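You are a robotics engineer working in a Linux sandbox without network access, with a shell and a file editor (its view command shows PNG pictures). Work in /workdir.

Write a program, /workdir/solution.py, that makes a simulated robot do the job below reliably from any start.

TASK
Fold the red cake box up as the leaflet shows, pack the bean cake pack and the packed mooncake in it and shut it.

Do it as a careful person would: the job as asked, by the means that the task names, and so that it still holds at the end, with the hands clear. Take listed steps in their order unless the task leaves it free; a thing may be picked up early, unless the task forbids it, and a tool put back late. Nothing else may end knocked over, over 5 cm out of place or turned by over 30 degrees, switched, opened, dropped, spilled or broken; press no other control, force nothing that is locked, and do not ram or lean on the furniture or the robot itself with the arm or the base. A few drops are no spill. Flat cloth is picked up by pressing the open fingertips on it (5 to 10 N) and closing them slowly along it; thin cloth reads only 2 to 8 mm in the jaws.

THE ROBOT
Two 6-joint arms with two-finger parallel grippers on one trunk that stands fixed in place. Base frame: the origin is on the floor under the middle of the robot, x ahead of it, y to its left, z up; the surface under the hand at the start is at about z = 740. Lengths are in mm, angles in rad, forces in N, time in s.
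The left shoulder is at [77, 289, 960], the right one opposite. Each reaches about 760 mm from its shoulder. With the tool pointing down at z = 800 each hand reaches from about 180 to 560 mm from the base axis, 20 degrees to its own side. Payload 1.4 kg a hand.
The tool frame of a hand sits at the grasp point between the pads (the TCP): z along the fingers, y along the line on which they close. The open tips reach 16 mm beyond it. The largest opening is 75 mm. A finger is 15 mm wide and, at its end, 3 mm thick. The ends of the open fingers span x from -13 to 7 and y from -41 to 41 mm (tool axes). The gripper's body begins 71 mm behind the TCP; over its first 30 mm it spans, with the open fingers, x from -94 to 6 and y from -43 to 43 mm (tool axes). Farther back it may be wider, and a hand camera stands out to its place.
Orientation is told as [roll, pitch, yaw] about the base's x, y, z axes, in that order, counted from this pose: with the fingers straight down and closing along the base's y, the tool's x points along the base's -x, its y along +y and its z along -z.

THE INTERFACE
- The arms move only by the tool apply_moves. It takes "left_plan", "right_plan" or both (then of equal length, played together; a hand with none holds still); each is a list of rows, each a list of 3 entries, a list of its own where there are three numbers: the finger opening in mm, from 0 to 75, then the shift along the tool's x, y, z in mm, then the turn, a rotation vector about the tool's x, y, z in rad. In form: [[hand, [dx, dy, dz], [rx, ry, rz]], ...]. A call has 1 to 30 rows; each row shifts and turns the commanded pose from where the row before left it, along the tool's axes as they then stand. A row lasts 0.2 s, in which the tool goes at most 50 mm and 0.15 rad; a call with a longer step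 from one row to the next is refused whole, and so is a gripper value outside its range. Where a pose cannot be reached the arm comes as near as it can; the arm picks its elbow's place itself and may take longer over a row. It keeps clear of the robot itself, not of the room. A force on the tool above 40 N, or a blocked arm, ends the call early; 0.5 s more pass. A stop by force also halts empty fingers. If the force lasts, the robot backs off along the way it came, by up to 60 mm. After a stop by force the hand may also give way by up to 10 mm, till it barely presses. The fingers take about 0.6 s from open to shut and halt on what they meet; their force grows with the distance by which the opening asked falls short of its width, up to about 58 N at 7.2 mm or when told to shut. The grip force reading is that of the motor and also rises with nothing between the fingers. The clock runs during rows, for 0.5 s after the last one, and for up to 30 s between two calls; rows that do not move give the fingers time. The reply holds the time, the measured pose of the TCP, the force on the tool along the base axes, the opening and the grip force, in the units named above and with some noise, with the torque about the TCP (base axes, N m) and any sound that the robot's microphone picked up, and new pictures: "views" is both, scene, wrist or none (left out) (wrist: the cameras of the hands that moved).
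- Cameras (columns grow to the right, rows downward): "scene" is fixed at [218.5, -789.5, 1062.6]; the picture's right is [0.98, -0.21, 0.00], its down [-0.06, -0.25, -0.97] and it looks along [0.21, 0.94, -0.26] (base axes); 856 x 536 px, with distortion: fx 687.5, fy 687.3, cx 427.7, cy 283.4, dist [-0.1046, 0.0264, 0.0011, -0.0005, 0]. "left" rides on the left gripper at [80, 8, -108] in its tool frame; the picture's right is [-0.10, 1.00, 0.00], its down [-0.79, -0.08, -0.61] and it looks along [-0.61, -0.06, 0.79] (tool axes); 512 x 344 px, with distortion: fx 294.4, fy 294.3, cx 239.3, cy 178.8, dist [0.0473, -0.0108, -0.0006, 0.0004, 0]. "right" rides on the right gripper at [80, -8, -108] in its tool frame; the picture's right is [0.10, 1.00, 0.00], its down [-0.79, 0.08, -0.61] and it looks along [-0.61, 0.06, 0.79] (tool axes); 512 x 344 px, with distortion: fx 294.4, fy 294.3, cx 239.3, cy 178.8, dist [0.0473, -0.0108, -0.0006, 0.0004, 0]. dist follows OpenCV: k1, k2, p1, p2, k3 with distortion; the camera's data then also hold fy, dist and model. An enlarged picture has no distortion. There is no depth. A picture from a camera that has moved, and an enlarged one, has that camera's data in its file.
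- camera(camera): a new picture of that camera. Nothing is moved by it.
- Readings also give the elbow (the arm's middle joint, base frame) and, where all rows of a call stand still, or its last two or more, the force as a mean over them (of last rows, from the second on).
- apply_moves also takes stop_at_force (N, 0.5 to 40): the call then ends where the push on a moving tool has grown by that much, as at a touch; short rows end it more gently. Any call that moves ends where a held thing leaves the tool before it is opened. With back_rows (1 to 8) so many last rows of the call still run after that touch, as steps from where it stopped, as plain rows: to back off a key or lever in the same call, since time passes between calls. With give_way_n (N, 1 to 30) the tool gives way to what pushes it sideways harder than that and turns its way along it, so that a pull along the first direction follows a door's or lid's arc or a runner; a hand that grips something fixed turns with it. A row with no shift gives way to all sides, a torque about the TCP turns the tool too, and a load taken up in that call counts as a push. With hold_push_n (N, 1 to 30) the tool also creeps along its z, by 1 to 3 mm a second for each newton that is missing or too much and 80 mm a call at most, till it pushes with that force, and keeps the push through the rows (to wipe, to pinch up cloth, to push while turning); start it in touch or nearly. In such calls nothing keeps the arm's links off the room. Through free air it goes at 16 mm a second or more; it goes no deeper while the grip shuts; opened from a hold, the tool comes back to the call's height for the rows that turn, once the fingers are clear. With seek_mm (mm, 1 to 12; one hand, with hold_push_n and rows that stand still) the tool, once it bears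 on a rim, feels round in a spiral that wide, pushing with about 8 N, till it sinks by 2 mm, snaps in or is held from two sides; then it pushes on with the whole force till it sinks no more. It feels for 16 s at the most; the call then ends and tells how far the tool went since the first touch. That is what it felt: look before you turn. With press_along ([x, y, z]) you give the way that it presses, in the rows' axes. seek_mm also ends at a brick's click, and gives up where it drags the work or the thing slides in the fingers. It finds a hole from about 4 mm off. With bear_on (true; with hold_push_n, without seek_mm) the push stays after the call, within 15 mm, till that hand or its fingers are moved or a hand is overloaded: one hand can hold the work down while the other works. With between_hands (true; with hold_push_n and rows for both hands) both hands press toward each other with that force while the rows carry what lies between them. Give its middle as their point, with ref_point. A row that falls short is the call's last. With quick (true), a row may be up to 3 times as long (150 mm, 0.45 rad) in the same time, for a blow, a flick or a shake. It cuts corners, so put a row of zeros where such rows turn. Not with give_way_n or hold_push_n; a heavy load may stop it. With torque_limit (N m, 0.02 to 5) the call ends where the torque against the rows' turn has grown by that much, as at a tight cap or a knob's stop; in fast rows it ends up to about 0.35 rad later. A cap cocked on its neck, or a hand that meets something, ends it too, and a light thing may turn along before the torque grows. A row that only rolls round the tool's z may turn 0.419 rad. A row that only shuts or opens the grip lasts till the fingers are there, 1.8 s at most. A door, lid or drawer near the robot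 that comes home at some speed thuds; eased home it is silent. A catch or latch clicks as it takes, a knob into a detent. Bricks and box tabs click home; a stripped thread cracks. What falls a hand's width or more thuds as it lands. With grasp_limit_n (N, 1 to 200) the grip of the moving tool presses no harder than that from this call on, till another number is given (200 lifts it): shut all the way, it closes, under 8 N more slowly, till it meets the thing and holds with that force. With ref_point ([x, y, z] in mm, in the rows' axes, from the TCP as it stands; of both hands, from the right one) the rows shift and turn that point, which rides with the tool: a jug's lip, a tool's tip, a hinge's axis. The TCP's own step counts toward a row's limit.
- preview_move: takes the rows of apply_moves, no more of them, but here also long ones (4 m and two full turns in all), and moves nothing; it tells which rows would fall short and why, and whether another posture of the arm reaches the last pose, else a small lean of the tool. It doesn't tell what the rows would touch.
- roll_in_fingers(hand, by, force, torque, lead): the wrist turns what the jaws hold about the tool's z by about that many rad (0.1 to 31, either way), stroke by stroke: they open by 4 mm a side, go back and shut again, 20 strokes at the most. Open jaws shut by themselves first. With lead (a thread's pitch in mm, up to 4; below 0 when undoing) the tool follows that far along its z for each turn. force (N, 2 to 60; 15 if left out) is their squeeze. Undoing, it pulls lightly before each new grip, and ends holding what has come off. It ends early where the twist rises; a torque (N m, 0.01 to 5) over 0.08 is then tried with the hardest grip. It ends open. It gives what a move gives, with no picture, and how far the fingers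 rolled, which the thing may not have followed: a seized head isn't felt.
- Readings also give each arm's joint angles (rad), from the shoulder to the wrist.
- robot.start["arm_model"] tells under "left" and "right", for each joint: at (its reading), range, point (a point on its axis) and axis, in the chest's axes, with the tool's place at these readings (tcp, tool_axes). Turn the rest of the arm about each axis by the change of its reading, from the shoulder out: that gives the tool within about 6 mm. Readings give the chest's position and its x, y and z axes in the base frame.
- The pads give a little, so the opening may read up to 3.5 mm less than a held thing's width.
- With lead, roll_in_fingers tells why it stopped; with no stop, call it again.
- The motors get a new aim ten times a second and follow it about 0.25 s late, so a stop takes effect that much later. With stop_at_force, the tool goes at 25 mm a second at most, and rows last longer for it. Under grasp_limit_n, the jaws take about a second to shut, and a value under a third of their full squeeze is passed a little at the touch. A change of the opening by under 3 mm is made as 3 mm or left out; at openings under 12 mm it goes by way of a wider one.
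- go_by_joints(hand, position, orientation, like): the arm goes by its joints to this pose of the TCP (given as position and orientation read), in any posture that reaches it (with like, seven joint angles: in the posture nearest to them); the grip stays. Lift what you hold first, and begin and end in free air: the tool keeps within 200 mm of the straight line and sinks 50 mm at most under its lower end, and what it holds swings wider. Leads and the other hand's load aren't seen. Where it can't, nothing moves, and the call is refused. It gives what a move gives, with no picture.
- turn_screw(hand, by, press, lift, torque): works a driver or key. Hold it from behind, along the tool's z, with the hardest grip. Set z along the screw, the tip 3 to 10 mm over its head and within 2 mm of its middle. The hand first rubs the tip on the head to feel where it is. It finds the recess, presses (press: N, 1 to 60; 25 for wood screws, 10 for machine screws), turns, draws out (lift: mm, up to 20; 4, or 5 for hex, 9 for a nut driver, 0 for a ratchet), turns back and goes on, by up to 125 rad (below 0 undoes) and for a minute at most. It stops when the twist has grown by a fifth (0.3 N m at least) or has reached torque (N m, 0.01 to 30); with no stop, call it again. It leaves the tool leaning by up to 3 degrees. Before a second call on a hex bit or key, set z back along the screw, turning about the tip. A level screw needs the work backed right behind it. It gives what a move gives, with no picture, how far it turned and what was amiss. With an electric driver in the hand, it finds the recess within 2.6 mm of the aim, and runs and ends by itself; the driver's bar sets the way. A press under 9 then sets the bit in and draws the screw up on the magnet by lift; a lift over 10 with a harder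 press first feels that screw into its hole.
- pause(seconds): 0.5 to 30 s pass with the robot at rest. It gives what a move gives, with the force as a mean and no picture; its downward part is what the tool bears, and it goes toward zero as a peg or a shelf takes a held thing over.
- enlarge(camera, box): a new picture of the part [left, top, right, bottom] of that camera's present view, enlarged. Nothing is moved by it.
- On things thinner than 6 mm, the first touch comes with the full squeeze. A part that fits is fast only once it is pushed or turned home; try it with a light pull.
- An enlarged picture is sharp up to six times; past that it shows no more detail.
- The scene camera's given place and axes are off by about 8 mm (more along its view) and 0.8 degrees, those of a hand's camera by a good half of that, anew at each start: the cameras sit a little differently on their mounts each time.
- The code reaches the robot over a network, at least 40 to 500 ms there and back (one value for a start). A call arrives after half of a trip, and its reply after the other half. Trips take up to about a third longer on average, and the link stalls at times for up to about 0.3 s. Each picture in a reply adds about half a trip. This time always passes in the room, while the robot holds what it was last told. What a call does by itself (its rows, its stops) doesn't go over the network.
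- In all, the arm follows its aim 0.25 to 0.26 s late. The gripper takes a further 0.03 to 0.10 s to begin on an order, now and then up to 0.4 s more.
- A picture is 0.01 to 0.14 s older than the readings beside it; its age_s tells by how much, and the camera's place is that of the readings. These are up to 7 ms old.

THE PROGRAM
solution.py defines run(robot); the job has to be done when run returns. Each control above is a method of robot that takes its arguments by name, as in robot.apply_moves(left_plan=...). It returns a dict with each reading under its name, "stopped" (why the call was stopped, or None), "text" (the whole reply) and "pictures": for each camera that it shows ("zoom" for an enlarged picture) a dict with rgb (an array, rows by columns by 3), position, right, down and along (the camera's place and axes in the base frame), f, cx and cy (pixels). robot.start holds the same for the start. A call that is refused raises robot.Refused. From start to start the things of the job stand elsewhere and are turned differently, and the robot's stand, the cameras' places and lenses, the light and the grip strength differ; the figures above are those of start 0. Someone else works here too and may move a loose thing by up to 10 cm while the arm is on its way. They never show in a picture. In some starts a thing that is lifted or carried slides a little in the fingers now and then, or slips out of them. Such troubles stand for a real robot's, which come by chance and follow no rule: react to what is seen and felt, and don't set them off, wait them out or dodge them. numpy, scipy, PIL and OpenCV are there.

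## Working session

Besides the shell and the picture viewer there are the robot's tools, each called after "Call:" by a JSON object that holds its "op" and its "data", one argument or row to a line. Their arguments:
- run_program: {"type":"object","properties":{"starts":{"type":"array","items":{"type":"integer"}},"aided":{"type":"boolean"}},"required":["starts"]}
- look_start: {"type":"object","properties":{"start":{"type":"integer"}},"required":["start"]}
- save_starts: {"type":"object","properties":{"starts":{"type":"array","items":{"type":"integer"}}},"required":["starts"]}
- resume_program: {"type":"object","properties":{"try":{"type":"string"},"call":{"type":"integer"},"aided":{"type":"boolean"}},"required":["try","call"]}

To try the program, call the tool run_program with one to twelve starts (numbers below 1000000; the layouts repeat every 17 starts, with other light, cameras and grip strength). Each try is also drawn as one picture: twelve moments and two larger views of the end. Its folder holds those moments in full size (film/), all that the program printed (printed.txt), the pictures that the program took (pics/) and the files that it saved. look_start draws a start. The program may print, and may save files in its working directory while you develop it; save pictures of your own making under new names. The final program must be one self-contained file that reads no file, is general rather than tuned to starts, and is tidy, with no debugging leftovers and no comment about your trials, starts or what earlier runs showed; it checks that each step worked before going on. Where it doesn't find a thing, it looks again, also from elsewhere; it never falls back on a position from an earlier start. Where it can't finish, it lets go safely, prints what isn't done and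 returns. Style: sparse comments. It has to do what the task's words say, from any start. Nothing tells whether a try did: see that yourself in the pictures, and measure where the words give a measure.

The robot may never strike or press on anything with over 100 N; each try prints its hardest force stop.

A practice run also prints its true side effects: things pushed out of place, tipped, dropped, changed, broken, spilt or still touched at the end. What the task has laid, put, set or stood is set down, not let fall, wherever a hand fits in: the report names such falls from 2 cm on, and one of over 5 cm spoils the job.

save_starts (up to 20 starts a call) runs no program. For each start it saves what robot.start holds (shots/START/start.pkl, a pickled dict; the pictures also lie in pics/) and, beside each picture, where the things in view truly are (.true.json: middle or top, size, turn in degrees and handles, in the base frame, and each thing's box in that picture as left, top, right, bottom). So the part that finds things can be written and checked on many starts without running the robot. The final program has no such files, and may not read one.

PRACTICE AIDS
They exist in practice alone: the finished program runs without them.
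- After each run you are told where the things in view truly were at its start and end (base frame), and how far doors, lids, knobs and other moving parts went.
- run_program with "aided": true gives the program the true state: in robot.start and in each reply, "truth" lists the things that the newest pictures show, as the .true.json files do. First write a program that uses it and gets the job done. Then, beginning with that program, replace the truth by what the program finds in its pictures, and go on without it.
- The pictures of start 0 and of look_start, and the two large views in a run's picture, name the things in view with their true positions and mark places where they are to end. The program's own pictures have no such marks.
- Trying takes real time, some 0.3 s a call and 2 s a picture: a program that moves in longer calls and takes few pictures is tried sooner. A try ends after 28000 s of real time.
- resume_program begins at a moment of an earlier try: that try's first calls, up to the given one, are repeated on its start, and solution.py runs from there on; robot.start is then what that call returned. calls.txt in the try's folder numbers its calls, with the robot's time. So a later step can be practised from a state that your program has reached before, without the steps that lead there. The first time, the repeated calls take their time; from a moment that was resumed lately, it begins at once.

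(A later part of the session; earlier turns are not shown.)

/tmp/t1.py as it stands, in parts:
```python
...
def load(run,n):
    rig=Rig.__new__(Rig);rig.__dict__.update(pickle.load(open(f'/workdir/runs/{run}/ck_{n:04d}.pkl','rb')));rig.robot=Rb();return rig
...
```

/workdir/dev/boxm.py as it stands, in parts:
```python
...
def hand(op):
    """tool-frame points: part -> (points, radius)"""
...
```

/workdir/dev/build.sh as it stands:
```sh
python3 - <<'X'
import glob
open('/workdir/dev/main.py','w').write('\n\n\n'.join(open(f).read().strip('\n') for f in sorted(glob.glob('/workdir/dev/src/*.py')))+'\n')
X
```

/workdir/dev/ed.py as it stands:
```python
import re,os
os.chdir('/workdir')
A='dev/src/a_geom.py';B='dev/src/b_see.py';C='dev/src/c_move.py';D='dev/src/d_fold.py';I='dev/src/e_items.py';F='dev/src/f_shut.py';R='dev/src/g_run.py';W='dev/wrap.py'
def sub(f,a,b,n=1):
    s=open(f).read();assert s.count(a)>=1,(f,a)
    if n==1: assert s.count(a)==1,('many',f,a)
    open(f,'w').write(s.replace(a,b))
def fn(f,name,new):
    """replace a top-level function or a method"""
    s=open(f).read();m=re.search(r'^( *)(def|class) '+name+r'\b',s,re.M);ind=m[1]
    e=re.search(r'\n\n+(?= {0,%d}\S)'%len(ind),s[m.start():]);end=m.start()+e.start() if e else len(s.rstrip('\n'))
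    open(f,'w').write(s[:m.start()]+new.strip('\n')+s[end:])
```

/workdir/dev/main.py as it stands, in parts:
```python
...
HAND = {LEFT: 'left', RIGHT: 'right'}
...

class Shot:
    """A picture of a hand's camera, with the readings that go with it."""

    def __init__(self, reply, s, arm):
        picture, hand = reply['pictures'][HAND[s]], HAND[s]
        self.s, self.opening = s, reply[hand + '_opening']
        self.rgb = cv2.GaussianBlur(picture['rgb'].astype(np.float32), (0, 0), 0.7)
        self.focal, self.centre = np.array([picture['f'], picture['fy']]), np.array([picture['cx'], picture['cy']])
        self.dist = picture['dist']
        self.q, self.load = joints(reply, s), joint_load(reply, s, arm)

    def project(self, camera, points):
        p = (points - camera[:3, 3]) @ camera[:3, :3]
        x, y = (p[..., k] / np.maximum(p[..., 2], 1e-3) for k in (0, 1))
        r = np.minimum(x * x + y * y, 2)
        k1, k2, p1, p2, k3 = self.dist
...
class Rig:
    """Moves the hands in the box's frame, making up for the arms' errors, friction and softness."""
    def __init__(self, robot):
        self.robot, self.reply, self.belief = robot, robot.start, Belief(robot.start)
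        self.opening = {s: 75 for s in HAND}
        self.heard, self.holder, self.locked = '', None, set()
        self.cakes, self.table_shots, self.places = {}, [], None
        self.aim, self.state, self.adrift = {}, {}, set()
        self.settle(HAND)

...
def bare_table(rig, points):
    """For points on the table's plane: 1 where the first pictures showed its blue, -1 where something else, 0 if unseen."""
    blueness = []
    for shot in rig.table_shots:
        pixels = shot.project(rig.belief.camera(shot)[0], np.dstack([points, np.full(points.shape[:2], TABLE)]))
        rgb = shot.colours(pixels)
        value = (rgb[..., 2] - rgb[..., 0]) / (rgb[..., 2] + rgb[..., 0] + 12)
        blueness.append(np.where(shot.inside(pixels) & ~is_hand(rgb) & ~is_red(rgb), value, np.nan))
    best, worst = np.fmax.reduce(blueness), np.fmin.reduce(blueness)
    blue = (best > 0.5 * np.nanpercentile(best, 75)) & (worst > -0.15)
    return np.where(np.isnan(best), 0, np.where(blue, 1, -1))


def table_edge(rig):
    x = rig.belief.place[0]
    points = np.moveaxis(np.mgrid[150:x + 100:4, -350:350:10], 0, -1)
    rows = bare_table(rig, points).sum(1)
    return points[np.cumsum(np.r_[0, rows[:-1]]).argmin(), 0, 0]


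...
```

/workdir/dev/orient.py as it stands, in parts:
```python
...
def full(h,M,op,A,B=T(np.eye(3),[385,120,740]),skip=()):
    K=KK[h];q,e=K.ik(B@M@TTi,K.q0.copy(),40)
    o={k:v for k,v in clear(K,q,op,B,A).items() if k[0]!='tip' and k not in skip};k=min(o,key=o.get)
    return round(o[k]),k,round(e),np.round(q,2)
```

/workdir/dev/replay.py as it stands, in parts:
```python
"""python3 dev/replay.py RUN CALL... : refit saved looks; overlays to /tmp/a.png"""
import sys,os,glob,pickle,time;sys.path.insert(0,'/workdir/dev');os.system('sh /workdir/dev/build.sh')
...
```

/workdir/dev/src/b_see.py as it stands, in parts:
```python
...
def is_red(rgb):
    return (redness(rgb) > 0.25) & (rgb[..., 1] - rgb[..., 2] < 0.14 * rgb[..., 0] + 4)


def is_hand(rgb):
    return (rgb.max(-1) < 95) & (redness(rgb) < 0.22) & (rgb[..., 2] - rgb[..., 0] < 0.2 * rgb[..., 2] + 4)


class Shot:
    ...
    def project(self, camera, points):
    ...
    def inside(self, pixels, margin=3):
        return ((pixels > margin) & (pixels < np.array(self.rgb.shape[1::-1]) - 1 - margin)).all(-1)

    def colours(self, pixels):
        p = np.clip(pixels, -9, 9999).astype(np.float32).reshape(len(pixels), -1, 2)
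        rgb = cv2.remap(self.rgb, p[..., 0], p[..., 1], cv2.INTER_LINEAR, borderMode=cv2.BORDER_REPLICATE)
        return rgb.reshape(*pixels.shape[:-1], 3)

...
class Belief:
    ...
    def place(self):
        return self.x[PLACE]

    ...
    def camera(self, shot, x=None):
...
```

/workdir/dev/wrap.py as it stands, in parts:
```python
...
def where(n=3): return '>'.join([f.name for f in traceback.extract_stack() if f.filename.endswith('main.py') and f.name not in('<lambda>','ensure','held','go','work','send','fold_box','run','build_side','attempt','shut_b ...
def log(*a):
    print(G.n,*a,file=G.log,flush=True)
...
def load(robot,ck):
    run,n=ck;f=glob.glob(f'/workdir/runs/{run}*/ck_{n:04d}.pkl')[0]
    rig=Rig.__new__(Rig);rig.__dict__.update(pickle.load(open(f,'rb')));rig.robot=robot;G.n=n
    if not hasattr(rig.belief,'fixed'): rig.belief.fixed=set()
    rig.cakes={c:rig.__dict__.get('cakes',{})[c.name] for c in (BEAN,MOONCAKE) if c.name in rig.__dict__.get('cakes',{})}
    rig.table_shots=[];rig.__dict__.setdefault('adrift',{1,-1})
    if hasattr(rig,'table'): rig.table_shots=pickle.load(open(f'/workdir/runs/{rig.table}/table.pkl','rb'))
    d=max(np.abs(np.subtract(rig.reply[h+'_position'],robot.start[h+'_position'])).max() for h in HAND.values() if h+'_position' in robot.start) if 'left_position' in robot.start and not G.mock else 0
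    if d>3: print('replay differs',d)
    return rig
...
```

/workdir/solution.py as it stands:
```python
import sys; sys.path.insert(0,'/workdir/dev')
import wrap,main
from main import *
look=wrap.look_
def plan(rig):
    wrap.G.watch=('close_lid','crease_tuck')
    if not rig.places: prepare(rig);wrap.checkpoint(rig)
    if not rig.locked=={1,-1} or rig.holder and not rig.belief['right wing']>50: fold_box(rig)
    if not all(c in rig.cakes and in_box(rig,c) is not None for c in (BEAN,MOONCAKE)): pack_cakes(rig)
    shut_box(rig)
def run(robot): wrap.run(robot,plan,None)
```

View /workdir/runs/119_start132/film.png

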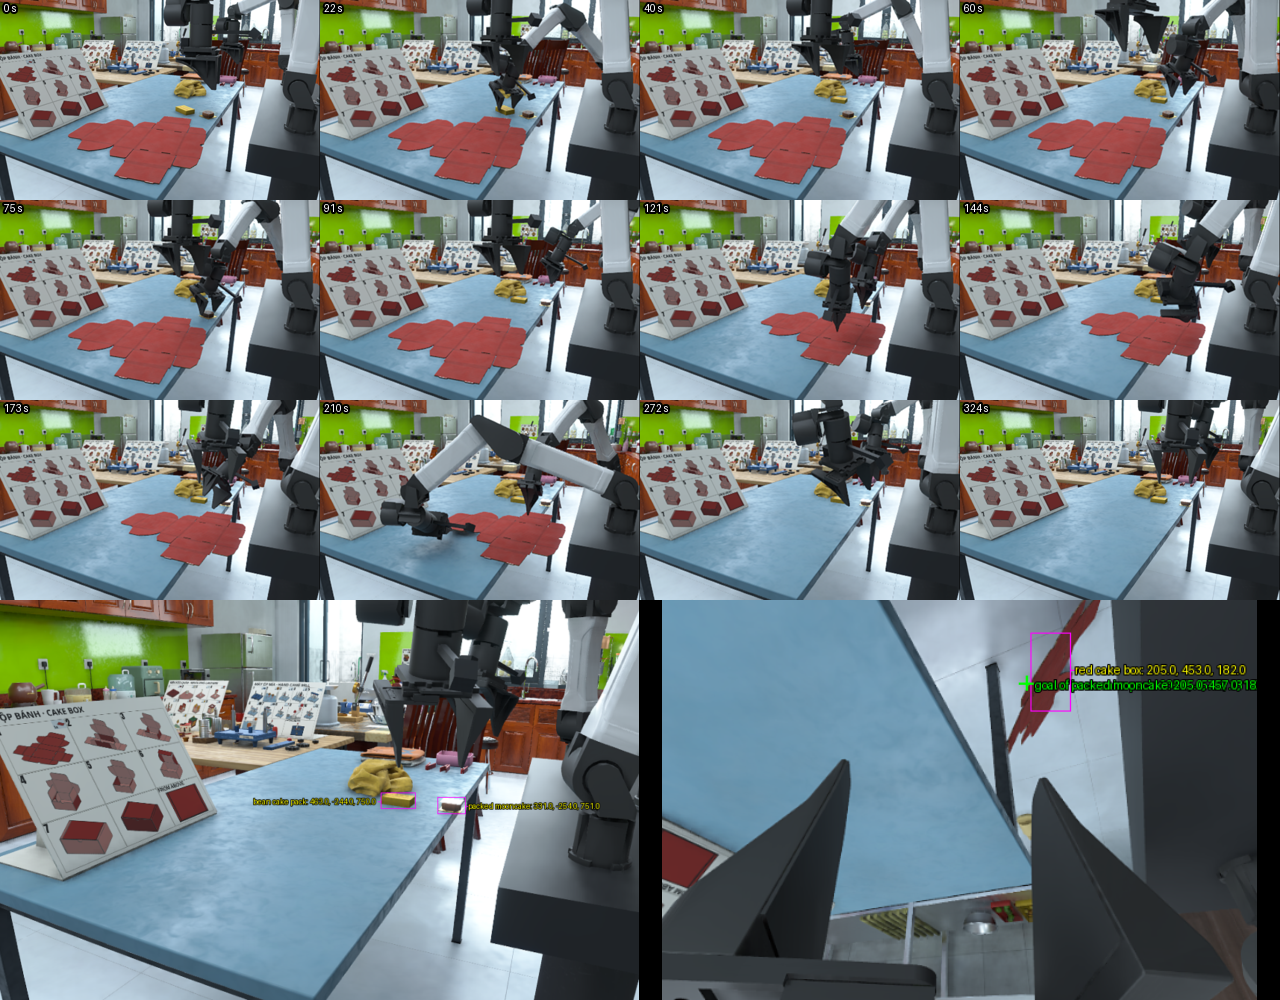

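View /workdir/runs/119_start138/film.png

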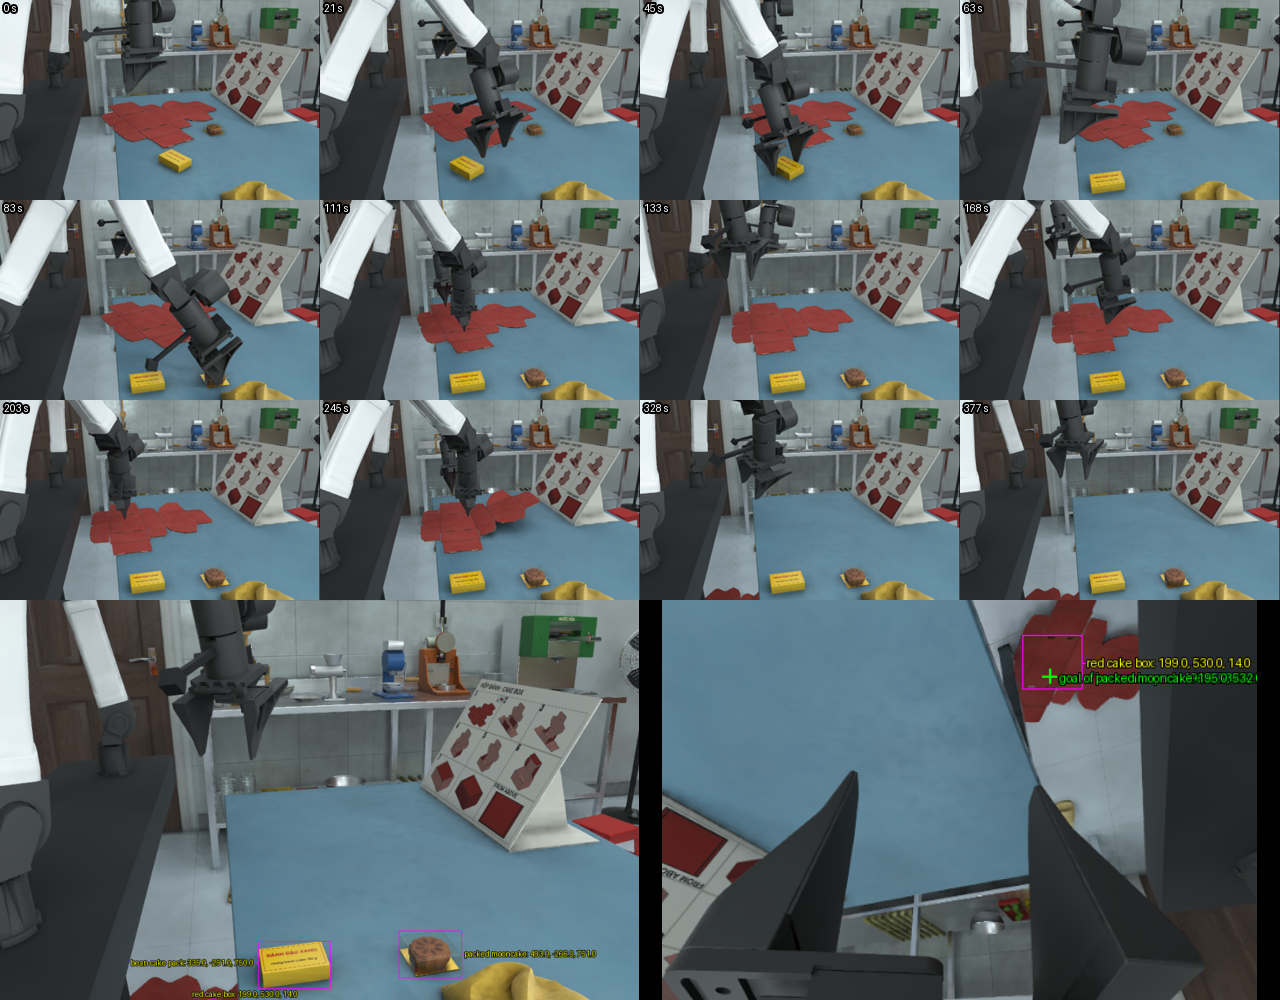

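```bash
cd /workdir; cat > /tmp/t8.py <<'E'
import sys,glob,os;sys.path.insert(0,'/tmp')
from t1 import *
import t1
def first(run):
    """rig as it was right after the survey"""
    d=f'/workdir/runs/{run}'
    rig=Rig.__new__(Rig);rig.belief=pickle.load(open(d+'/belief0.pkl','rb'))
    S=[pickle.load(open(f,'rb')) for f in sorted(glob.glob(d+'/see_*'))[:1]][0]
    rig.belief.x=S['post'];rig.belief.last_q=S['pre'][2]
    rig.table_shots=pickle.load(open(d+'/table.pkl','rb'))
    return rig,S['truth']
RUNS=[os.path.basename(d) for d in sorted(glob.glob('/workdir/runs/1[012][0-9]_start*')) if os.path.exists(d+'/table.pkl')]
if __name__=='__main__':
    R=[]
    for run in RUNS:
        rig,T=first(run);t=T.get('red cake box',{}).get('centre',[np.nan])
        R.append((int(run.split('start')[1])%17,run,table_edge(rig),round(rig.belief.place[0]),t[0]))
    for l in range(17): print(l,*[f'{r[1][9:]}:e{r[2]:.0f}/x{r[3]}({r[4]:.0f})' for r in R if r[0]==l])
E
python3 /tmp/t8.py 2>&1 | grep -v Warn
```

```text
0 34:e210/x342(356) 51:e210/x343(356) 119:e210/x345(356) 136:e210/x342(356)
1 52:e202/x370(379) 137:e210/x373(379)
2 121:e278/x388(383) 138:e150/x386(383)
3 37:e266/x406(412) 139:e266/x405(412)
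4 38:e154/x319(336) 55:e158/x319(336) 106:e154/x318(336) 123:e158/x318(336)
5 124:e178/x278(271)
6 40:e166/x311(318)
7 41:e262/x403(407) 126:e258/x398(407)
8 59:e150/x213(222) 110:e154/x219(222) 127:e150/x211(222) 144:e150/x212(222)
9 43:e222/x309(311) 128:e218/x304(311)
10 44:e206/x368(391) 61:e206/x368(391) 112:e210/x371(391) 112:e206/x399(411) 112:e206/x401(411) 112:e206/x402(411) 129:e206/x371(391)
11 113:e170/x295(298) 130:e170/x295(298)
12 46:e158/x310(325) 114:e162/x313(325) 131:e166/x317(325)
13 47:e302/x414(431) 47:e310/x398(395) 47:e310/x397(395) 47:e310/x400(395) 47:e310/x398(395) 115:e310/x419(431) 132:e234/x420(431)
14 31:e170/x410(421) 31:e170/x410(421) 31:e170/x410(421) 31:e170/x410(421) 31:e170/x410(421) 31:e170/x410(421) 31:e170/x410(421) 116:e162/x273(288) 133:e174/x287(288)
15 49:e166/x313(321) 117:e166/x315(321) 134:e162/x313(321)
16 50:e202/x300(313) 118:e190/x289(313) 135:e194/x288(313)
```

```bash
cd /workdir; cat > /tmp/t9.py <<'E'
import sys;sys.path.insert(0,'/tmp')
from t8 import *
rows=[]
for run in sys.argv[1:]:
    rig,T=first(run);pts=np.moveaxis(np.mgrid[700:100:-2,450:-450:-2],0,-1)
    ims=[cv2.resize(s.rgb.astype(np.uint8),(256,172)) for s in rig.table_shots]
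    pics=np.vstack([np.hstack(ims[0::2]),np.hstack(ims[1::2])])
    B=bare_table(rig,pts);im=np.zeros((*B.shape,3),np.uint8);im[B>0]=(60,120,255);im[B<0]=(230,230,230)
    e=table_edge(rig);im[int((700-e)/2)]=(255,0,0)
    im=np.vstack([im,np.zeros((44,450,3),np.uint8)]);cv2.putText(im,f'{run} {e}',(5,330),0,.7,(255,255,0),1)
    rows.append(np.hstack([pics,im]))
cv2.imwrite('/tmp/a.png',np.vstack(rows)[...,::-1])
E
python3 /tmp/t9.py 119_start138 119_start132 118_start121 2>&1 | grep -v Warn
```

```text
(no output)
```

View /tmp/a.png

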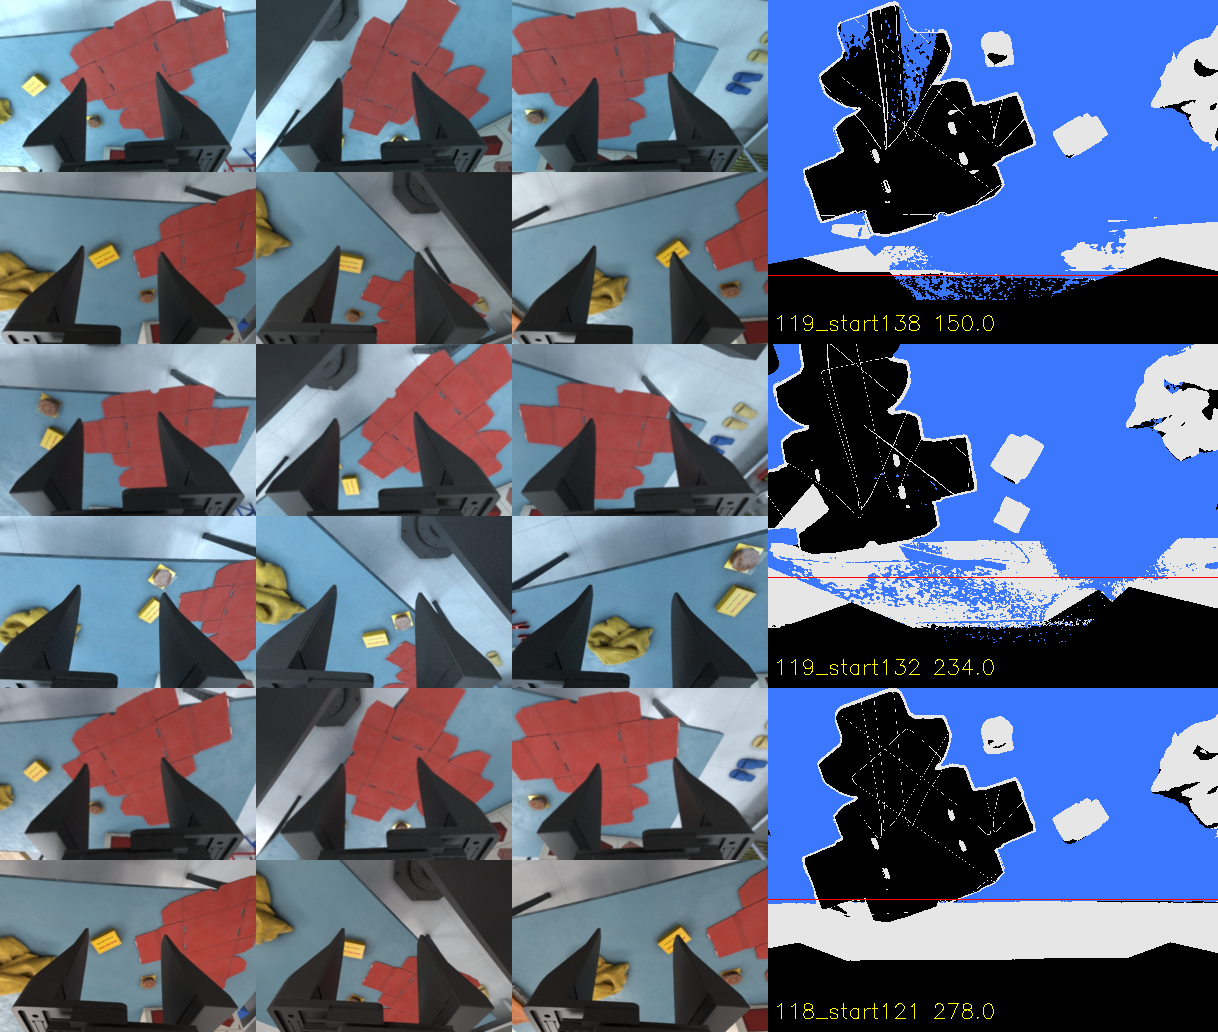

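```bash
cd /workdir; cat > /tmp/t10.py <<'E'
import sys;sys.path.insert(0,'/tmp')
from t8 import *
EDGE=dict(enumerate([210,206,278,266,156,178,166,260,150,220,206,170,162,310,170,165,195]))
def chroma(rig,shot,pts):
    px=shot.project(rig.belief.camera(shot)[0],np.dstack([pts,np.full(pts.shape[:2],TABLE)]));rgb=shot.colours(px)
    ok=shot.inside(px)&~is_hand(rgb)&~is_red(rgb)
    return np.where(ok,np.log((rgb[...,2]+4)/(rgb[...,0]+4)),np.nan),np.where(ok,np.log((rgb[...,1]+4)/(rgb[...,0]+4)),np.nan)
seen=set()
for run in RUNS:
    n=int(run.split('start')[1])
    if n in seen or run[:3] in('100','101','102','103','104','105','106','109','110','111','112','115','116','117'): continue
    seen.add(n);rig,T=first(run);e=EDGE[n%17]
    tab=np.moveaxis(np.mgrid[e+25:600:6,-300:300:8],0,-1);flo=np.moveaxis(np.mgrid[120:e-20:3,-350:350:8],0,-1)
    o=f'{n:4d} {n%17:2d}'
    for s in (LEFT,RIGHT):
        S=[x for x in rig.table_shots if x.s==s]
        t=np.array([chroma(rig,x,tab) for x in S]);f=np.array([chroma(rig,x,flo) for x in S])
        ref=np.nanmedian(t,(0,2,3))
        o+=f' | ref {ref.round(2)[0]:.2f} shots {np.array2string(np.nanmedian(t[:,0],(1,2))-ref[0],precision=2)} tab{np.array2string(np.nanpercentile(t[:,0]-ref[0],[15,95]),precision=2)}'
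        if np.isfinite(f).sum()>50: o+=f' flo{np.array2string(np.nanpercentile(f[:,0]-ref[0],[50,90]),precision=2)}'
    print(o)
E
python3 /tmp/t10.py 2>&1 | grep -v Warn | cut -c1-220
```

```text
  34  0 | ref 0.30 shots [ 0.01 -0.02  0.01] tab[-0.2  0.1] flo[-0.23 -0.17] | ref 0.49 shots [ 0.  0. -0.] tab[-0.14  0.04] flo[-0.26 -0.25]
  37  3 | ref 0.25 shots [ 0.01 -0.01  0.05] tab[-0.09  0.08] flo[-0.23 -0.2 ] | ref 0.34 shots [ 0.01 -0.01  0.01] tab[-0.15  0.03] flo[-0.28 -0.26]
  38  4 | ref 0.35 shots [ 0.01 -0.02  0.04] tab[-0.07  0.12] | ref 0.52 shots [ 0.01 -0.   -0.  ] tab[-0.05  0.04] flo[-0.18 -0.16]
  40  6 | ref 0.29 shots [ 0.01 -0.02  0.05] tab[-0.06  0.09] | ref 0.29 shots [ 0.01 -0.01 -0.  ] tab[-0.04  0.04]
  41  7 | ref 0.34 shots [ 0.   -0.04  0.08] tab[-0.07  0.1 ] flo[-0.21 -0.19] | ref 0.40 shots [-0. -0.  0.] tab[-0.07  0.03] flo[-0.27 -0.26]
  43  9 | ref 0.32 shots [ 0.01 -0.02 -0.  ] tab[-0.12  0.05] flo[-0.24 -0.23] | ref 0.39 shots [ 0.   -0.01  0.  ] tab[-0.07  0.04] flo[-0.28 -0.27]
  44 10 | ref 0.35 shots [ 0.01 -0.02  0.01] tab[-0.29  0.08] flo[-0.24 -0.22] | ref 0.47 shots [ 0.01 -0.   -0.  ] tab[-0.04  0.04] flo[-0.29 -0.28]
  46 12 | ref 0.40 shots [-0.02 -0.04  0.05] tab[-0.12  0.1 ] flo[-0.27 -0.22] | ref 0.44 shots [-0.  0. -0.] tab[-0.06  0.04] flo[-0.29 -0.27]
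  47 13 | ref 0.36 shots [ 0.01 -0.05  0.06] tab[-0.27  0.1 ] flo[-0.2  -0.17] | ref 0.48 shots [ 0. -0. -0.] tab[-0.12  0.04] flo[-0.28 -0.24]
  49 15 | ref 0.27 shots [-0.   -0.02  0.08] tab[-0.08  0.11] | ref 0.39 shots [ 0.   -0.01  0.  ] tab[-0.03  0.03]
  50 16 | ref 0.24 shots [ 0.01 -0.02  0.  ] tab[-0.08  0.06] flo[-0.25 -0.24] | ref 0.28 shots [ 0.01 -0.02 -0.  ] tab[-0.05  0.05] flo[-0.27 -0.26]
  51  0 | ref 0.24 shots [ 0.01 -0.02  0.03] tab[-0.06  0.09] flo[-0.21 -0.19] | ref 0.31 shots [ 0.01 -0.   -0.  ] tab[-0.06  0.03] flo[-0.27 -0.26]
  52  1 | ref 0.37 shots [ 0.01 -0.01  0.03] tab[-0.06  0.1 ] flo[-0.29 -0.23] | ref 0.55 shots [ 0.01 -0.01  0.  ] tab[-0.27  0.04] flo[-0.28 -0.27]
  55  4 | ref 0.29 shots [ 0.01 -0.03  0.03] tab[-0.29  0.09] | ref 0.34 shots [ 0.01 -0.01 -0.  ] tab[-0.05  0.04]
  59  8 | ref 0.25 shots [ 0.01 -0.02  0.02] tab[-0.06  0.08] | ref 0.31 shots [ 0.   -0.01  0.  ] tab[-0.05  0.04]
  61 10 | ref 0.26 shots [ 0.01 -0.02  0.02] tab[-0.08  0.07] flo[-0.24 -0.22] | ref 0.30 shots [ 0.   -0.01 -0.  ] tab[-0.03  0.04] flo[-0.28 -0.27]
 106  4 | ref 0.31 shots [ 0.01 -0.02  0.03] tab[-0.1  0.1] | ref 0.39 shots [ 0.01 -0.01 -0.  ] tab[-0.06  0.04]
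 110  8 | ref 0.23 shots [ 0.01 -0.03  0.02] tab[-0.07  0.1 ] | ref 0.31 shots [ 0. -0. -0.] tab[-0.04  0.04]
 112 10 | ref 0.30 shots [ 0.01 -0.03  0.  ] tab[-0.28  0.09] flo[-0.22 -0.2 ] | ref 0.28 shots [ 0.01 -0.   -0.  ] tab[-0.04  0.03] flo[-0.27 -0.26]
 113 11 | ref 0.42 shots [-0.01  0.    0.  ] tab[-0.14  0.05] | ref 0.33 shots [-0.01  0.    0.01] tab[-0.07  0.04]
 114 12 | ref 0.29 shots [-0.03 -0.05  0.02] tab[-0.12  0.06] | ref 0.29 shots [-0.01  0.    0.  ] tab[-0.07  0.03]
 115 13 | ref 0.30 shots [ 0.   -0.03  0.05] tab[-0.08  0.08] flo[-0.25 -0.2 ] | ref 0.41 shots [ 0.01 -0.02  0.  ] tab[-0.13  0.04] flo[-0.28 -0.24]
 116 14 | ref 0.28 shots [ 0.01 -0.02  0.02] tab[-0.06  0.09] flo[-0.22 -0.21] | ref 0.37 shots [ 0.   -0.01  0.  ] tab[-0.04  0.04] flo[-0.27 -0.26]
 117 15 | ref 0.40 shots [ 0.   -0.02  0.04] tab[-0.1   0.08] | ref 0.45 shots [ 0.   -0.01  0.  ] tab[-0.05  0.04]
 118 16 | ref 0.29 shots [ 0.   -0.01  0.  ] tab[-0.09  0.07] flo[-0.26 -0.24] | ref 0.37 shots [ 0.   -0.02  0.  ] tab[-0.05  0.04] flo[-0.29 -0.28]
 119  0 | ref 0.28 shots [ 0.   -0.01  0.02] tab[-0.06  0.05] flo[-0.25 -0.24] | ref 0.38 shots [ 0.01 -0.02  0.  ] tab[-0.05  0.04] flo[-0.28 -0.27]
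 121  2 | ref 0.30 shots [ 0.03 -0.03 -0.03] tab[-0.09  0.07] flo[-0.21 -0.17] | ref 0.28 shots [ 0. -0. -0.] tab[-0.04  0.03] flo[-0.27 -0.25]
 123  4 | ref 0.24 shots [ 0.01 -0.01  0.01] tab[-0.09  0.12] | ref 0.42 shots [ 0.  0. -0.] tab[-0.07  0.05]
 124  5 | ref 0.28 shots [ 0.01 -0.02  0.04] tab[-0.07  0.1 ] | ref 0.31 shots [ 0. -0.  0.] tab[-0.07  0.04]
 126  7 | ref 0.38 shots [-0.01 -0.03  0.08] tab[-0.07  0.1 ] flo[-0.24 -0.21] | ref 0.51 shots [-0.  0.  0.] tab[-0.1   0.03] flo[-0.3  -0.28]
 127  8 | ref 0.31 shots [ 0.   -0.01  0.01] tab[-0.05  0.06] | ref 0.35 shots [ 0. -0.  0.] tab[-0.05  0.04]
 144  8 | ref 0.41 shots [ 0.01 -0.03  0.02] tab[-0.07  0.06] | ref 0.45 shots [ 0. -0.  0.] tab[-0.05  0.04]
 128  9 | ref 0.28 shots [ 0.02 -0.01 -0.01] tab[-0.07  0.05] flo[-0.23 -0.22] | ref 0.44 shots [ 0. -0.  0.] tab[-0.09  0.04] flo[-0.28 -0.27]
 129 10 | ref 0.34 shots [ 0.01 -0.02  0.  ] tab[-0.28  0.1 ] flo[-0.22 -0.2 ] | ref 0.34 shots [ 0.01 -0.   -0.  ] tab[-0.03  0.04] flo[-0.28 -0.28]
 130 11 | ref 0.55 shots [-0.02  0.01  0.01] tab[-0.21  0.06] flo[-0.24 -0.21] | ref 0.44 shots [-0.01 -0.    0.01] tab[-0.11  0.05]
 131 12 | ref 0.31 shots [-0.02 -0.05  0.04] tab[-0.24  0.08] | ref 0.45 shots [-0. -0.  0.] tab[-0.11  0.04]
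 132 13 | ref 0.42 shots [ 0.01 -0.04  0.04] tab[-0.29  0.08] flo[-0.24 -0.19] | ref 0.55 shots [ 0.01 -0.01  0.01] tab[-0.24  0.04] flo[-0.28 -0.24]
 133 14 | ref 0.22 shots [ 0.01 -0.02  0.03] tab[-0.06  0.07] | ref 0.36 shots [ 0.   -0.01  0.  ] tab[-0.04  0.04]
 134 15 | ref 0.40 shots [-0.   -0.03  0.09] tab[-0.11  0.13] | ref 0.50 shots [-0.  0. -0.] tab[-0.04  0.03]
 135 16 | ref 0.25 shots [ 0.01 -0.02  0.  ] tab[-0.07  0.08] flo[-0.23 -0.22] | ref 0.41 shots [ 0.01 -0.02  0.  ] tab[-0.06  0.04] flo[-0.29 -0.28]
 136  0 | ref 0.39 shots [ 0.   -0.02  0.02] tab[-0.17  0.11] flo[-0.23 -0.19] | ref 0.45 shots [ 0. -0.  0.] tab[-0.07  0.03] flo[-0.28 -0.28]
 137  1 | ref 0.24 shots [ 0.   -0.01  0.02] tab[-0.05  0.06] flo[-0.25 -0.25] | ref 0.54 shots [ 0.01 -0.02 -0.  ] tab[-0.19  0.04] flo[-0.27 -0.27]
 138  2 | ref 0.49 shots [ 0.03 -0.02 -0.06] tab[-0.19  0.08] flo[-0.2  -0.15] | ref 0.39 shots [ 0.  0. -0.] tab[-0.04  0.03] flo[-0.29 -0.26]
 139  3 | ref 0.24 shots [-0.   -0.01  0.1 ] tab[-0.16  0.13] flo[-0.2  -0.16] | ref 0.30 shots [ 0.  0. -0.] tab[-0.14  0.03] flo[-0.28 -0.26]
```

```bash
cd /workdir; cat > /tmp/t11.py <<'E'
import sys;sys.path.insert(0,'/tmp')
from t8 import *
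seen=set();R=[]
for run in RUNS:
    n=int(run.split('start')[1])
    if n in seen or run[:3] in('100','101','102','103','104','105','106','109','110','111','112','115','116','117'): continue
    seen.add(n);rig,T=first(run)
    tab=np.moveaxis(np.mgrid[350:600:6,-300:300:8],0,-1)
    for s in (LEFT,RIGHT):
        S=[x for x in rig.table_shots if x.s==s];L=[]
        for shot in S:
            px=shot.project(rig.belief.camera(shot)[0],np.dstack([tab,np.full(tab.shape[:2],TABLE)]));rgb=shot.colours(px)
            L.append(rgb[shot.inside(px)&(rgb.max(-1)>95)&~is_red(rgb)])
        t=np.vstack(L);hand=np.vstack([x.rgb[260:].reshape(-1,3) for x in S]);hand=hand[hand.max(1)<95]
        red=np.vstack([x.rgb[is_red(x.rgb)] for x in S])
        R.append([n,s,*np.median(np.log(t[:,1:]/t[:,:1]),0),*np.log(hand.mean(0)[1:]/hand.mean(0)[0]),*np.log(np.median(red,0)[1:]/np.median(red,0)[0]),np.median(t[:,2]),hand.mean(),np.median(red[:,0])])
R=np.array(R);np.set_printoptions(precision=3)
for s in (1,-1):
    r=R[R[:,1]==s]
    print(s,'mean',r[:,2:].mean(0),'\n  sd',r[:,2:].std(0),'\n min',r[:,2:].min(0),'\n max',r[:,2:].max(0))
    print('  table-hand',(r[:,2:4]-r[:,4:6]).mean(0),(r[:,2:4]-r[:,4:6]).std(0),' red-hand',(r[:,6:8]-r[:,4:6]).std(0),' red-table',(r[:,6:8]-r[:,2:4]).std(0))
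E
python3 /tmp/t11.py 2>&1 | grep -v Warn | cut -c1-220
```

```text
1 mean [  0.234   0.325   0.007  -0.002  -0.836  -0.924 168.773  42.182 160.693] 
  sd [ 0.045  0.075  0.05   0.09   0.047  0.085 21.911  3.595 16.074] 
 min [  0.15    0.232  -0.074  -0.153  -0.909  -1.053 127.094  33.099 123.028] 
 max [  0.384   0.57    0.18    0.242  -0.681  -0.693 219.966  51.412 193.83 ]
  table-hand [0.228 0.327] [0.033 0.043]  red-hand [0.013 0.013]  red-table [0.035 0.044]
-1 mean [  0.294   0.403   0.02    0.022  -0.834  -0.917 159.943  43.69  155.943] 
  sd [ 0.051  0.084  0.058  0.097  0.053  0.091 17.377  3.964 15.799] 
 min [  0.197   0.272  -0.077  -0.123  -0.918  -1.05  129.436  36.467 122.992] 
 max [  0.427   0.566   0.154   0.236  -0.711  -0.714 206.605  53.742 196.085]
  table-hand [0.274 0.381] [0.022 0.026]  red-hand [0.017 0.017]  red-table [0.021 0.026]
```

```bash
cd /workdir; ls runs/119_start132/pics | head -5; cat dev/cakeeval.py | cut -c1-250; grep -n "Shot(" dev/src/*.py dev/*.py | cut -c1-160; grep -n "pictures\|Belief(" dev/mock2.py | cut -c1-220
```

```text
000_left.json
000_left.png
000_right.json
000_right.png
000_scene.json
import sys,pickle,glob,os; sys.path.insert(0,'/workdir/dev')
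os.system('sh /workdir/dev/build.sh')
from main import *
from multiprocessing import Pool
def one(f):
    d=pickle.load(open(f,'rb'));cake=BEAN if d['cake'][0]=='b' else MOONCAKE;t=d['truth'];out=[]
    for s,C in d['shots']:
        s.rgb=cv2.imdecode(s.rgb,1).astype(np.float32)
        out+=list(cake.sightings(s,C,t and len(d['shots'])==1 and not os.environ.get('NOSEED') and np.array(t['centre'])+[5,5,0] if t and len(d['shots'])==1 and not os.environ.get('NOSEED') else None))
    if not t: return f,cake.name[0],None,None,max([s for s,_ in out],default=0),len(d['shots'])
    good=[(s,p) for s,p in out if np.linalg.norm(p[:2]-t['centre'][:2])<28];bad=[s for s,p in out if np.linalg.norm(p[:2]-t['centre'][:2])>=28]
    g=max(good,key=lambda x:x[0],default=(0,None))
    e=None if g[1] is None else np.r_[g[1][:2]-t['centre'][:2],(g[1][2]-t['yaw']+cake.period/2)%cake.period-cake.period/2].round()
    return f,cake.name[0],g[0],e,max(bad,default=0),len(d['shots'])
fs=sorted(glob.glob('runs/*/cake_*.pkl'))
R=Pool(6).map(one,fs)
pickle.dump(R,open(sys.argv[1],'wb'))
old={r[0]:r for r in pickle.load(open(sys.argv[2],'rb'))} if len(sys.argv)>2 else {}
for c in 'bp':
    g=[r[2] for r in R if r[1]==c and r[2] is not None];print(c,len(g),np.percentile(g,[10,25,50,75]).round(2),'maxbad',max(r[4] for r in R if r[1]==c and r[2] is not None))
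for r in R:
    o=old.get(r[0])
    if r[2] is None: continue
    if (not old and (r[2]<.7 or r[4]>.3)) or (o and (abs(o[2]-r[2])>.08 or r[4]>.3 or (r[3] is not None and o[3] is not None and np.abs(r[3]-o[3]).max()>4))): print(r[0][5:],round(r[2],2),r[3],round(r[4],2),'| old',o and (round(o[2],2),o[3],round(o[4
dev/src/c_move.py:159:        return [Shot(reply, s, self.belief.arms[s]) for s, reply in replies.items()]
dev/main.py:823:        return [Shot(reply, s, self.belief.arms[s]) for s, reply in replies.items()]
dev/solution_113.py:823:        return [Shot(reply, s, self.belief.arms[s]) for s, reply in replies.items()]
```

```bash
cd /workdir; cp -r dev/src dev/src_119; python3 - <<'E'
exec(open('dev/ed.py').read())
sub(B,'''class Shot:
    """A picture of a hand's camera, with the readings that go with it."""

    def __init__(self, reply, s, arm):
        picture, hand = reply['pictures'][HAND[s]], HAND[s]
        self.s, self.opening = s, reply[hand + '_opening']
        self.rgb = cv2.GaussianBlur(picture['rgb'].astype(np.float32), (0, 0), 0.7)
''','''def white_balance(rgb):
    """Gains that make the gripper, at the picture's lower edge, grey."""
    low = rgb[-80:].reshape(-1, 3)
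    hand = low[low.max(1) < max(95, np.percentile(low.max(1), 30))].mean(0)
    return np.float32(hand.mean() / hand)


class Shot:
    """A picture of a hand's camera, with the readings that go with it."""

    def __init__(self, reply, s, arm, gains):
        picture, hand = reply['pictures'][HAND[s]], HAND[s]
        self.s, self.opening = s, reply[hand + '_opening']
        self.rgb = cv2.GaussianBlur(np.minimum(picture['rgb'] * gains, 255 * gains.min()), (0, 0), 0.7)
''')
sub(C,"Shot(reply, s, self.belief.arms[s])","Shot(reply, s, self.belief.arms[s], self.gains[s])")
sub(C,"        self.opening = {s: 75 for s in HAND}\n","        self.gains = {s: white_balance(robot.start['pictures'][hand]['rgb']) for s, hand in HAND.items()}\n        self.opening = {s: 75 for s in HAND}\n")
sub(I,'''    best, worst = np.fmax.reduce(blueness), np.fmin.reduce(blueness)
    blue = (best > 0.5 * np.nanpercentile(best, 75)) & (worst > -0.15)
    return np.where(np.isnan(best), 0, np.where(blue, 1, -1))
''','''    count, total = np.isfinite(blueness).sum(0), np.nansum(blueness, 0)
    blue = (total > 0.11 * count) & (np.fmin.reduce(blueness) > -0.15)
    return np.where(count, np.where(blue, 1, -1), 0)
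''')
sub(W,"    rig.table_shots=[];","    rig.__dict__.setdefault('gains',{s:np.ones(3,np.float32) for s in HAND});rig.table_shots=[];")
E
sh dev/build.sh; cat > dev/wb.py <<'E'
import sys,os,glob,pickle;sys.path.insert(0,'/workdir/dev')
from main import *
def gains(d): return {s:white_balance(cv2.imread(f'{d}/pics/000_{h}.png')[...,::-1]) for s,h in HAND.items()}
def balance(shots,d):
    g=gains(d)
    for s in shots: s.rgb=np.minimum(s.rgb*g[s.s],255*g[s.s].min()).astype(np.float32)
E
cat > /tmp/t12.py <<'E'
import sys;sys.path.insert(0,'/tmp')
from t8 import *
import wb
seen=set();R=[];D=[];Q=[]
for run in RUNS:
    n=int(run.split('start')[1])
    if n in seen or run[:3] in('100','101','102','103','104','105','106','109','110','111','112','115','116','117'): continue
    seen.add(n);rig,T=first(run);wb.balance(rig.table_shots,'/workdir/runs/'+run);e=table_edge(rig)
    for s in HAND:
        hand=np.vstack([x.rgb[260:].reshape(-1,3) for x in rig.table_shots if x.s==s]);hand=hand[hand.max(1)<95];D.append(np.log(hand.mean(0)[1:]/hand.mean(0)[0]))
    tab=np.moveaxis(np.mgrid[e+15:600:6,-420:300:8],0,-1);flo=np.moveaxis(np.mgrid[120:e-15:3,-350:350:8],0,-1)
    bt,bf=bare_table(rig,tab),bare_table(rig,flo)
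    R.append((n%17,n,e,(bt==1).sum()/(bt!=0).sum(),(bf==1).sum()/max((bf!=0).sum(),1)))
print(np.mean(D,0)*100,np.std(D,0)*100,np.abs(D).max(0)*100)
for l in range(17): print(l,*[f'{r[1]}:e{r[2]:.0f}({r[3]:.2f},{r[4]:.2f})' for r in R if r[0]==l])
E
python3 /tmp/t12.py 2>&1 | grep -v Warn; sed -i 's/rig,T=first(run);pts/rig,T=first(run);import wb;wb.balance(rig.table_shots,"\/workdir\/runs\/"+run);pts/' /tmp/t9.py; python3 /tmp/t9.py 119_start138 119_start132 119_start133 2>&1 | grep -v Warn
```

```text
[3. 3.] [3.6 3.8] [16.1 16.4]
0 34:e210(0.81,0.00) 51:e210(0.89,0.00) 119:e210(0.90,0.00) 136:e210(0.89,0.00)
1 52:e210(0.84,0.00) 137:e210(0.89,0.00)
2 121:e274(0.81,0.00) 138:e270(0.81,0.00)
3 37:e266(0.87,0.00) 139:e262(0.88,0.01)
4 38:e154(0.92,0.48) 55:e158(0.90,0.00) 106:e158(0.89,0.00) 123:e158(0.90,0.00)
5 124:e178(0.87,0.00)
6 40:e166(0.89,0.00)
7 41:e266(0.89,0.00) 126:e262(0.90,0.00)
8 59:e150(0.83,0.00) 110:e150(0.84,0.00) 127:e150(0.85,0.00) 144:e150(0.84,0.00)
9 43:e222(0.74,0.00) 128:e222(0.74,0.00)
10 44:e206(0.88,0.00) 61:e206(0.89,0.05) 112:e210(0.86,0.00) 129:e206(0.88,0.00)
11 113:e166(0.89,0.27) 130:e170(0.89,0.00)
12 46:e158(0.89,0.00) 114:e162(0.90,0.00) 131:e166(0.86,0.00)
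13 47:e306(0.80,0.00) 115:e314(0.79,0.00) 132:e314(0.78,0.00)
14 116:e162(0.87,0.00) 133:e174(0.88,0.00)
15 49:e166(0.90,0.00) 117:e166(0.90,0.00) 134:e166(0.89,0.00)
16 50:e194(0.85,0.42) 118:e190(0.84,0.00) 135:e150(0.80,0.41)
```

View /tmp/a.png

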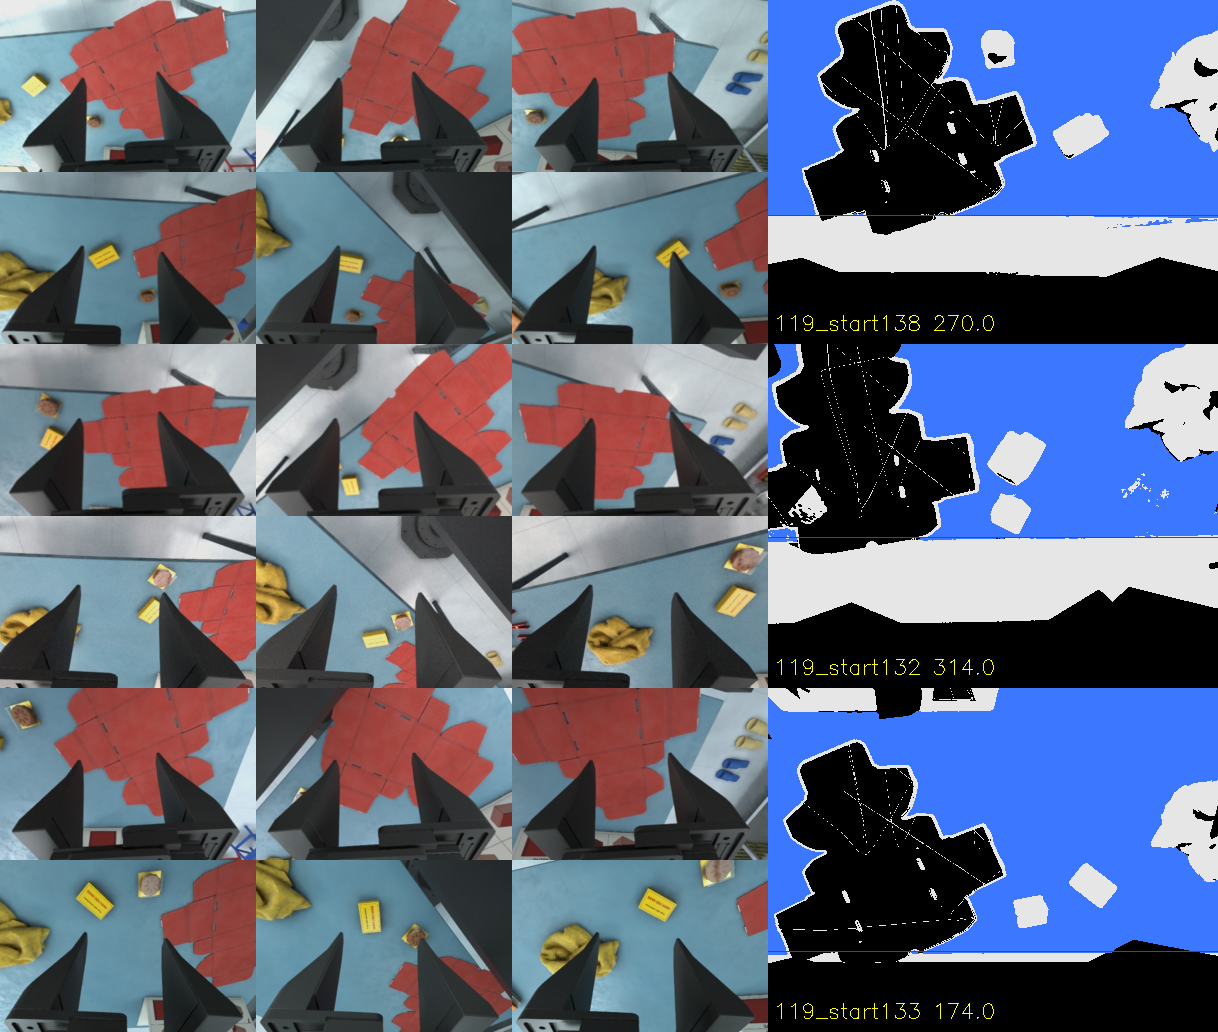

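```bash
cd /workdir; python3 - <<'E'
import cv2,numpy as np
R=['119_start135','108_start50','107_start38','119_start132']
cv2.imwrite('/tmp/a.png',np.vstack([np.hstack([cv2.resize(cv2.imread(f'runs/{r}/pics/000_{h}.png'),None,fx=.6,fy=.6) for r in R]) for h in('left','right')]))
E
```

```text
(no output)
```

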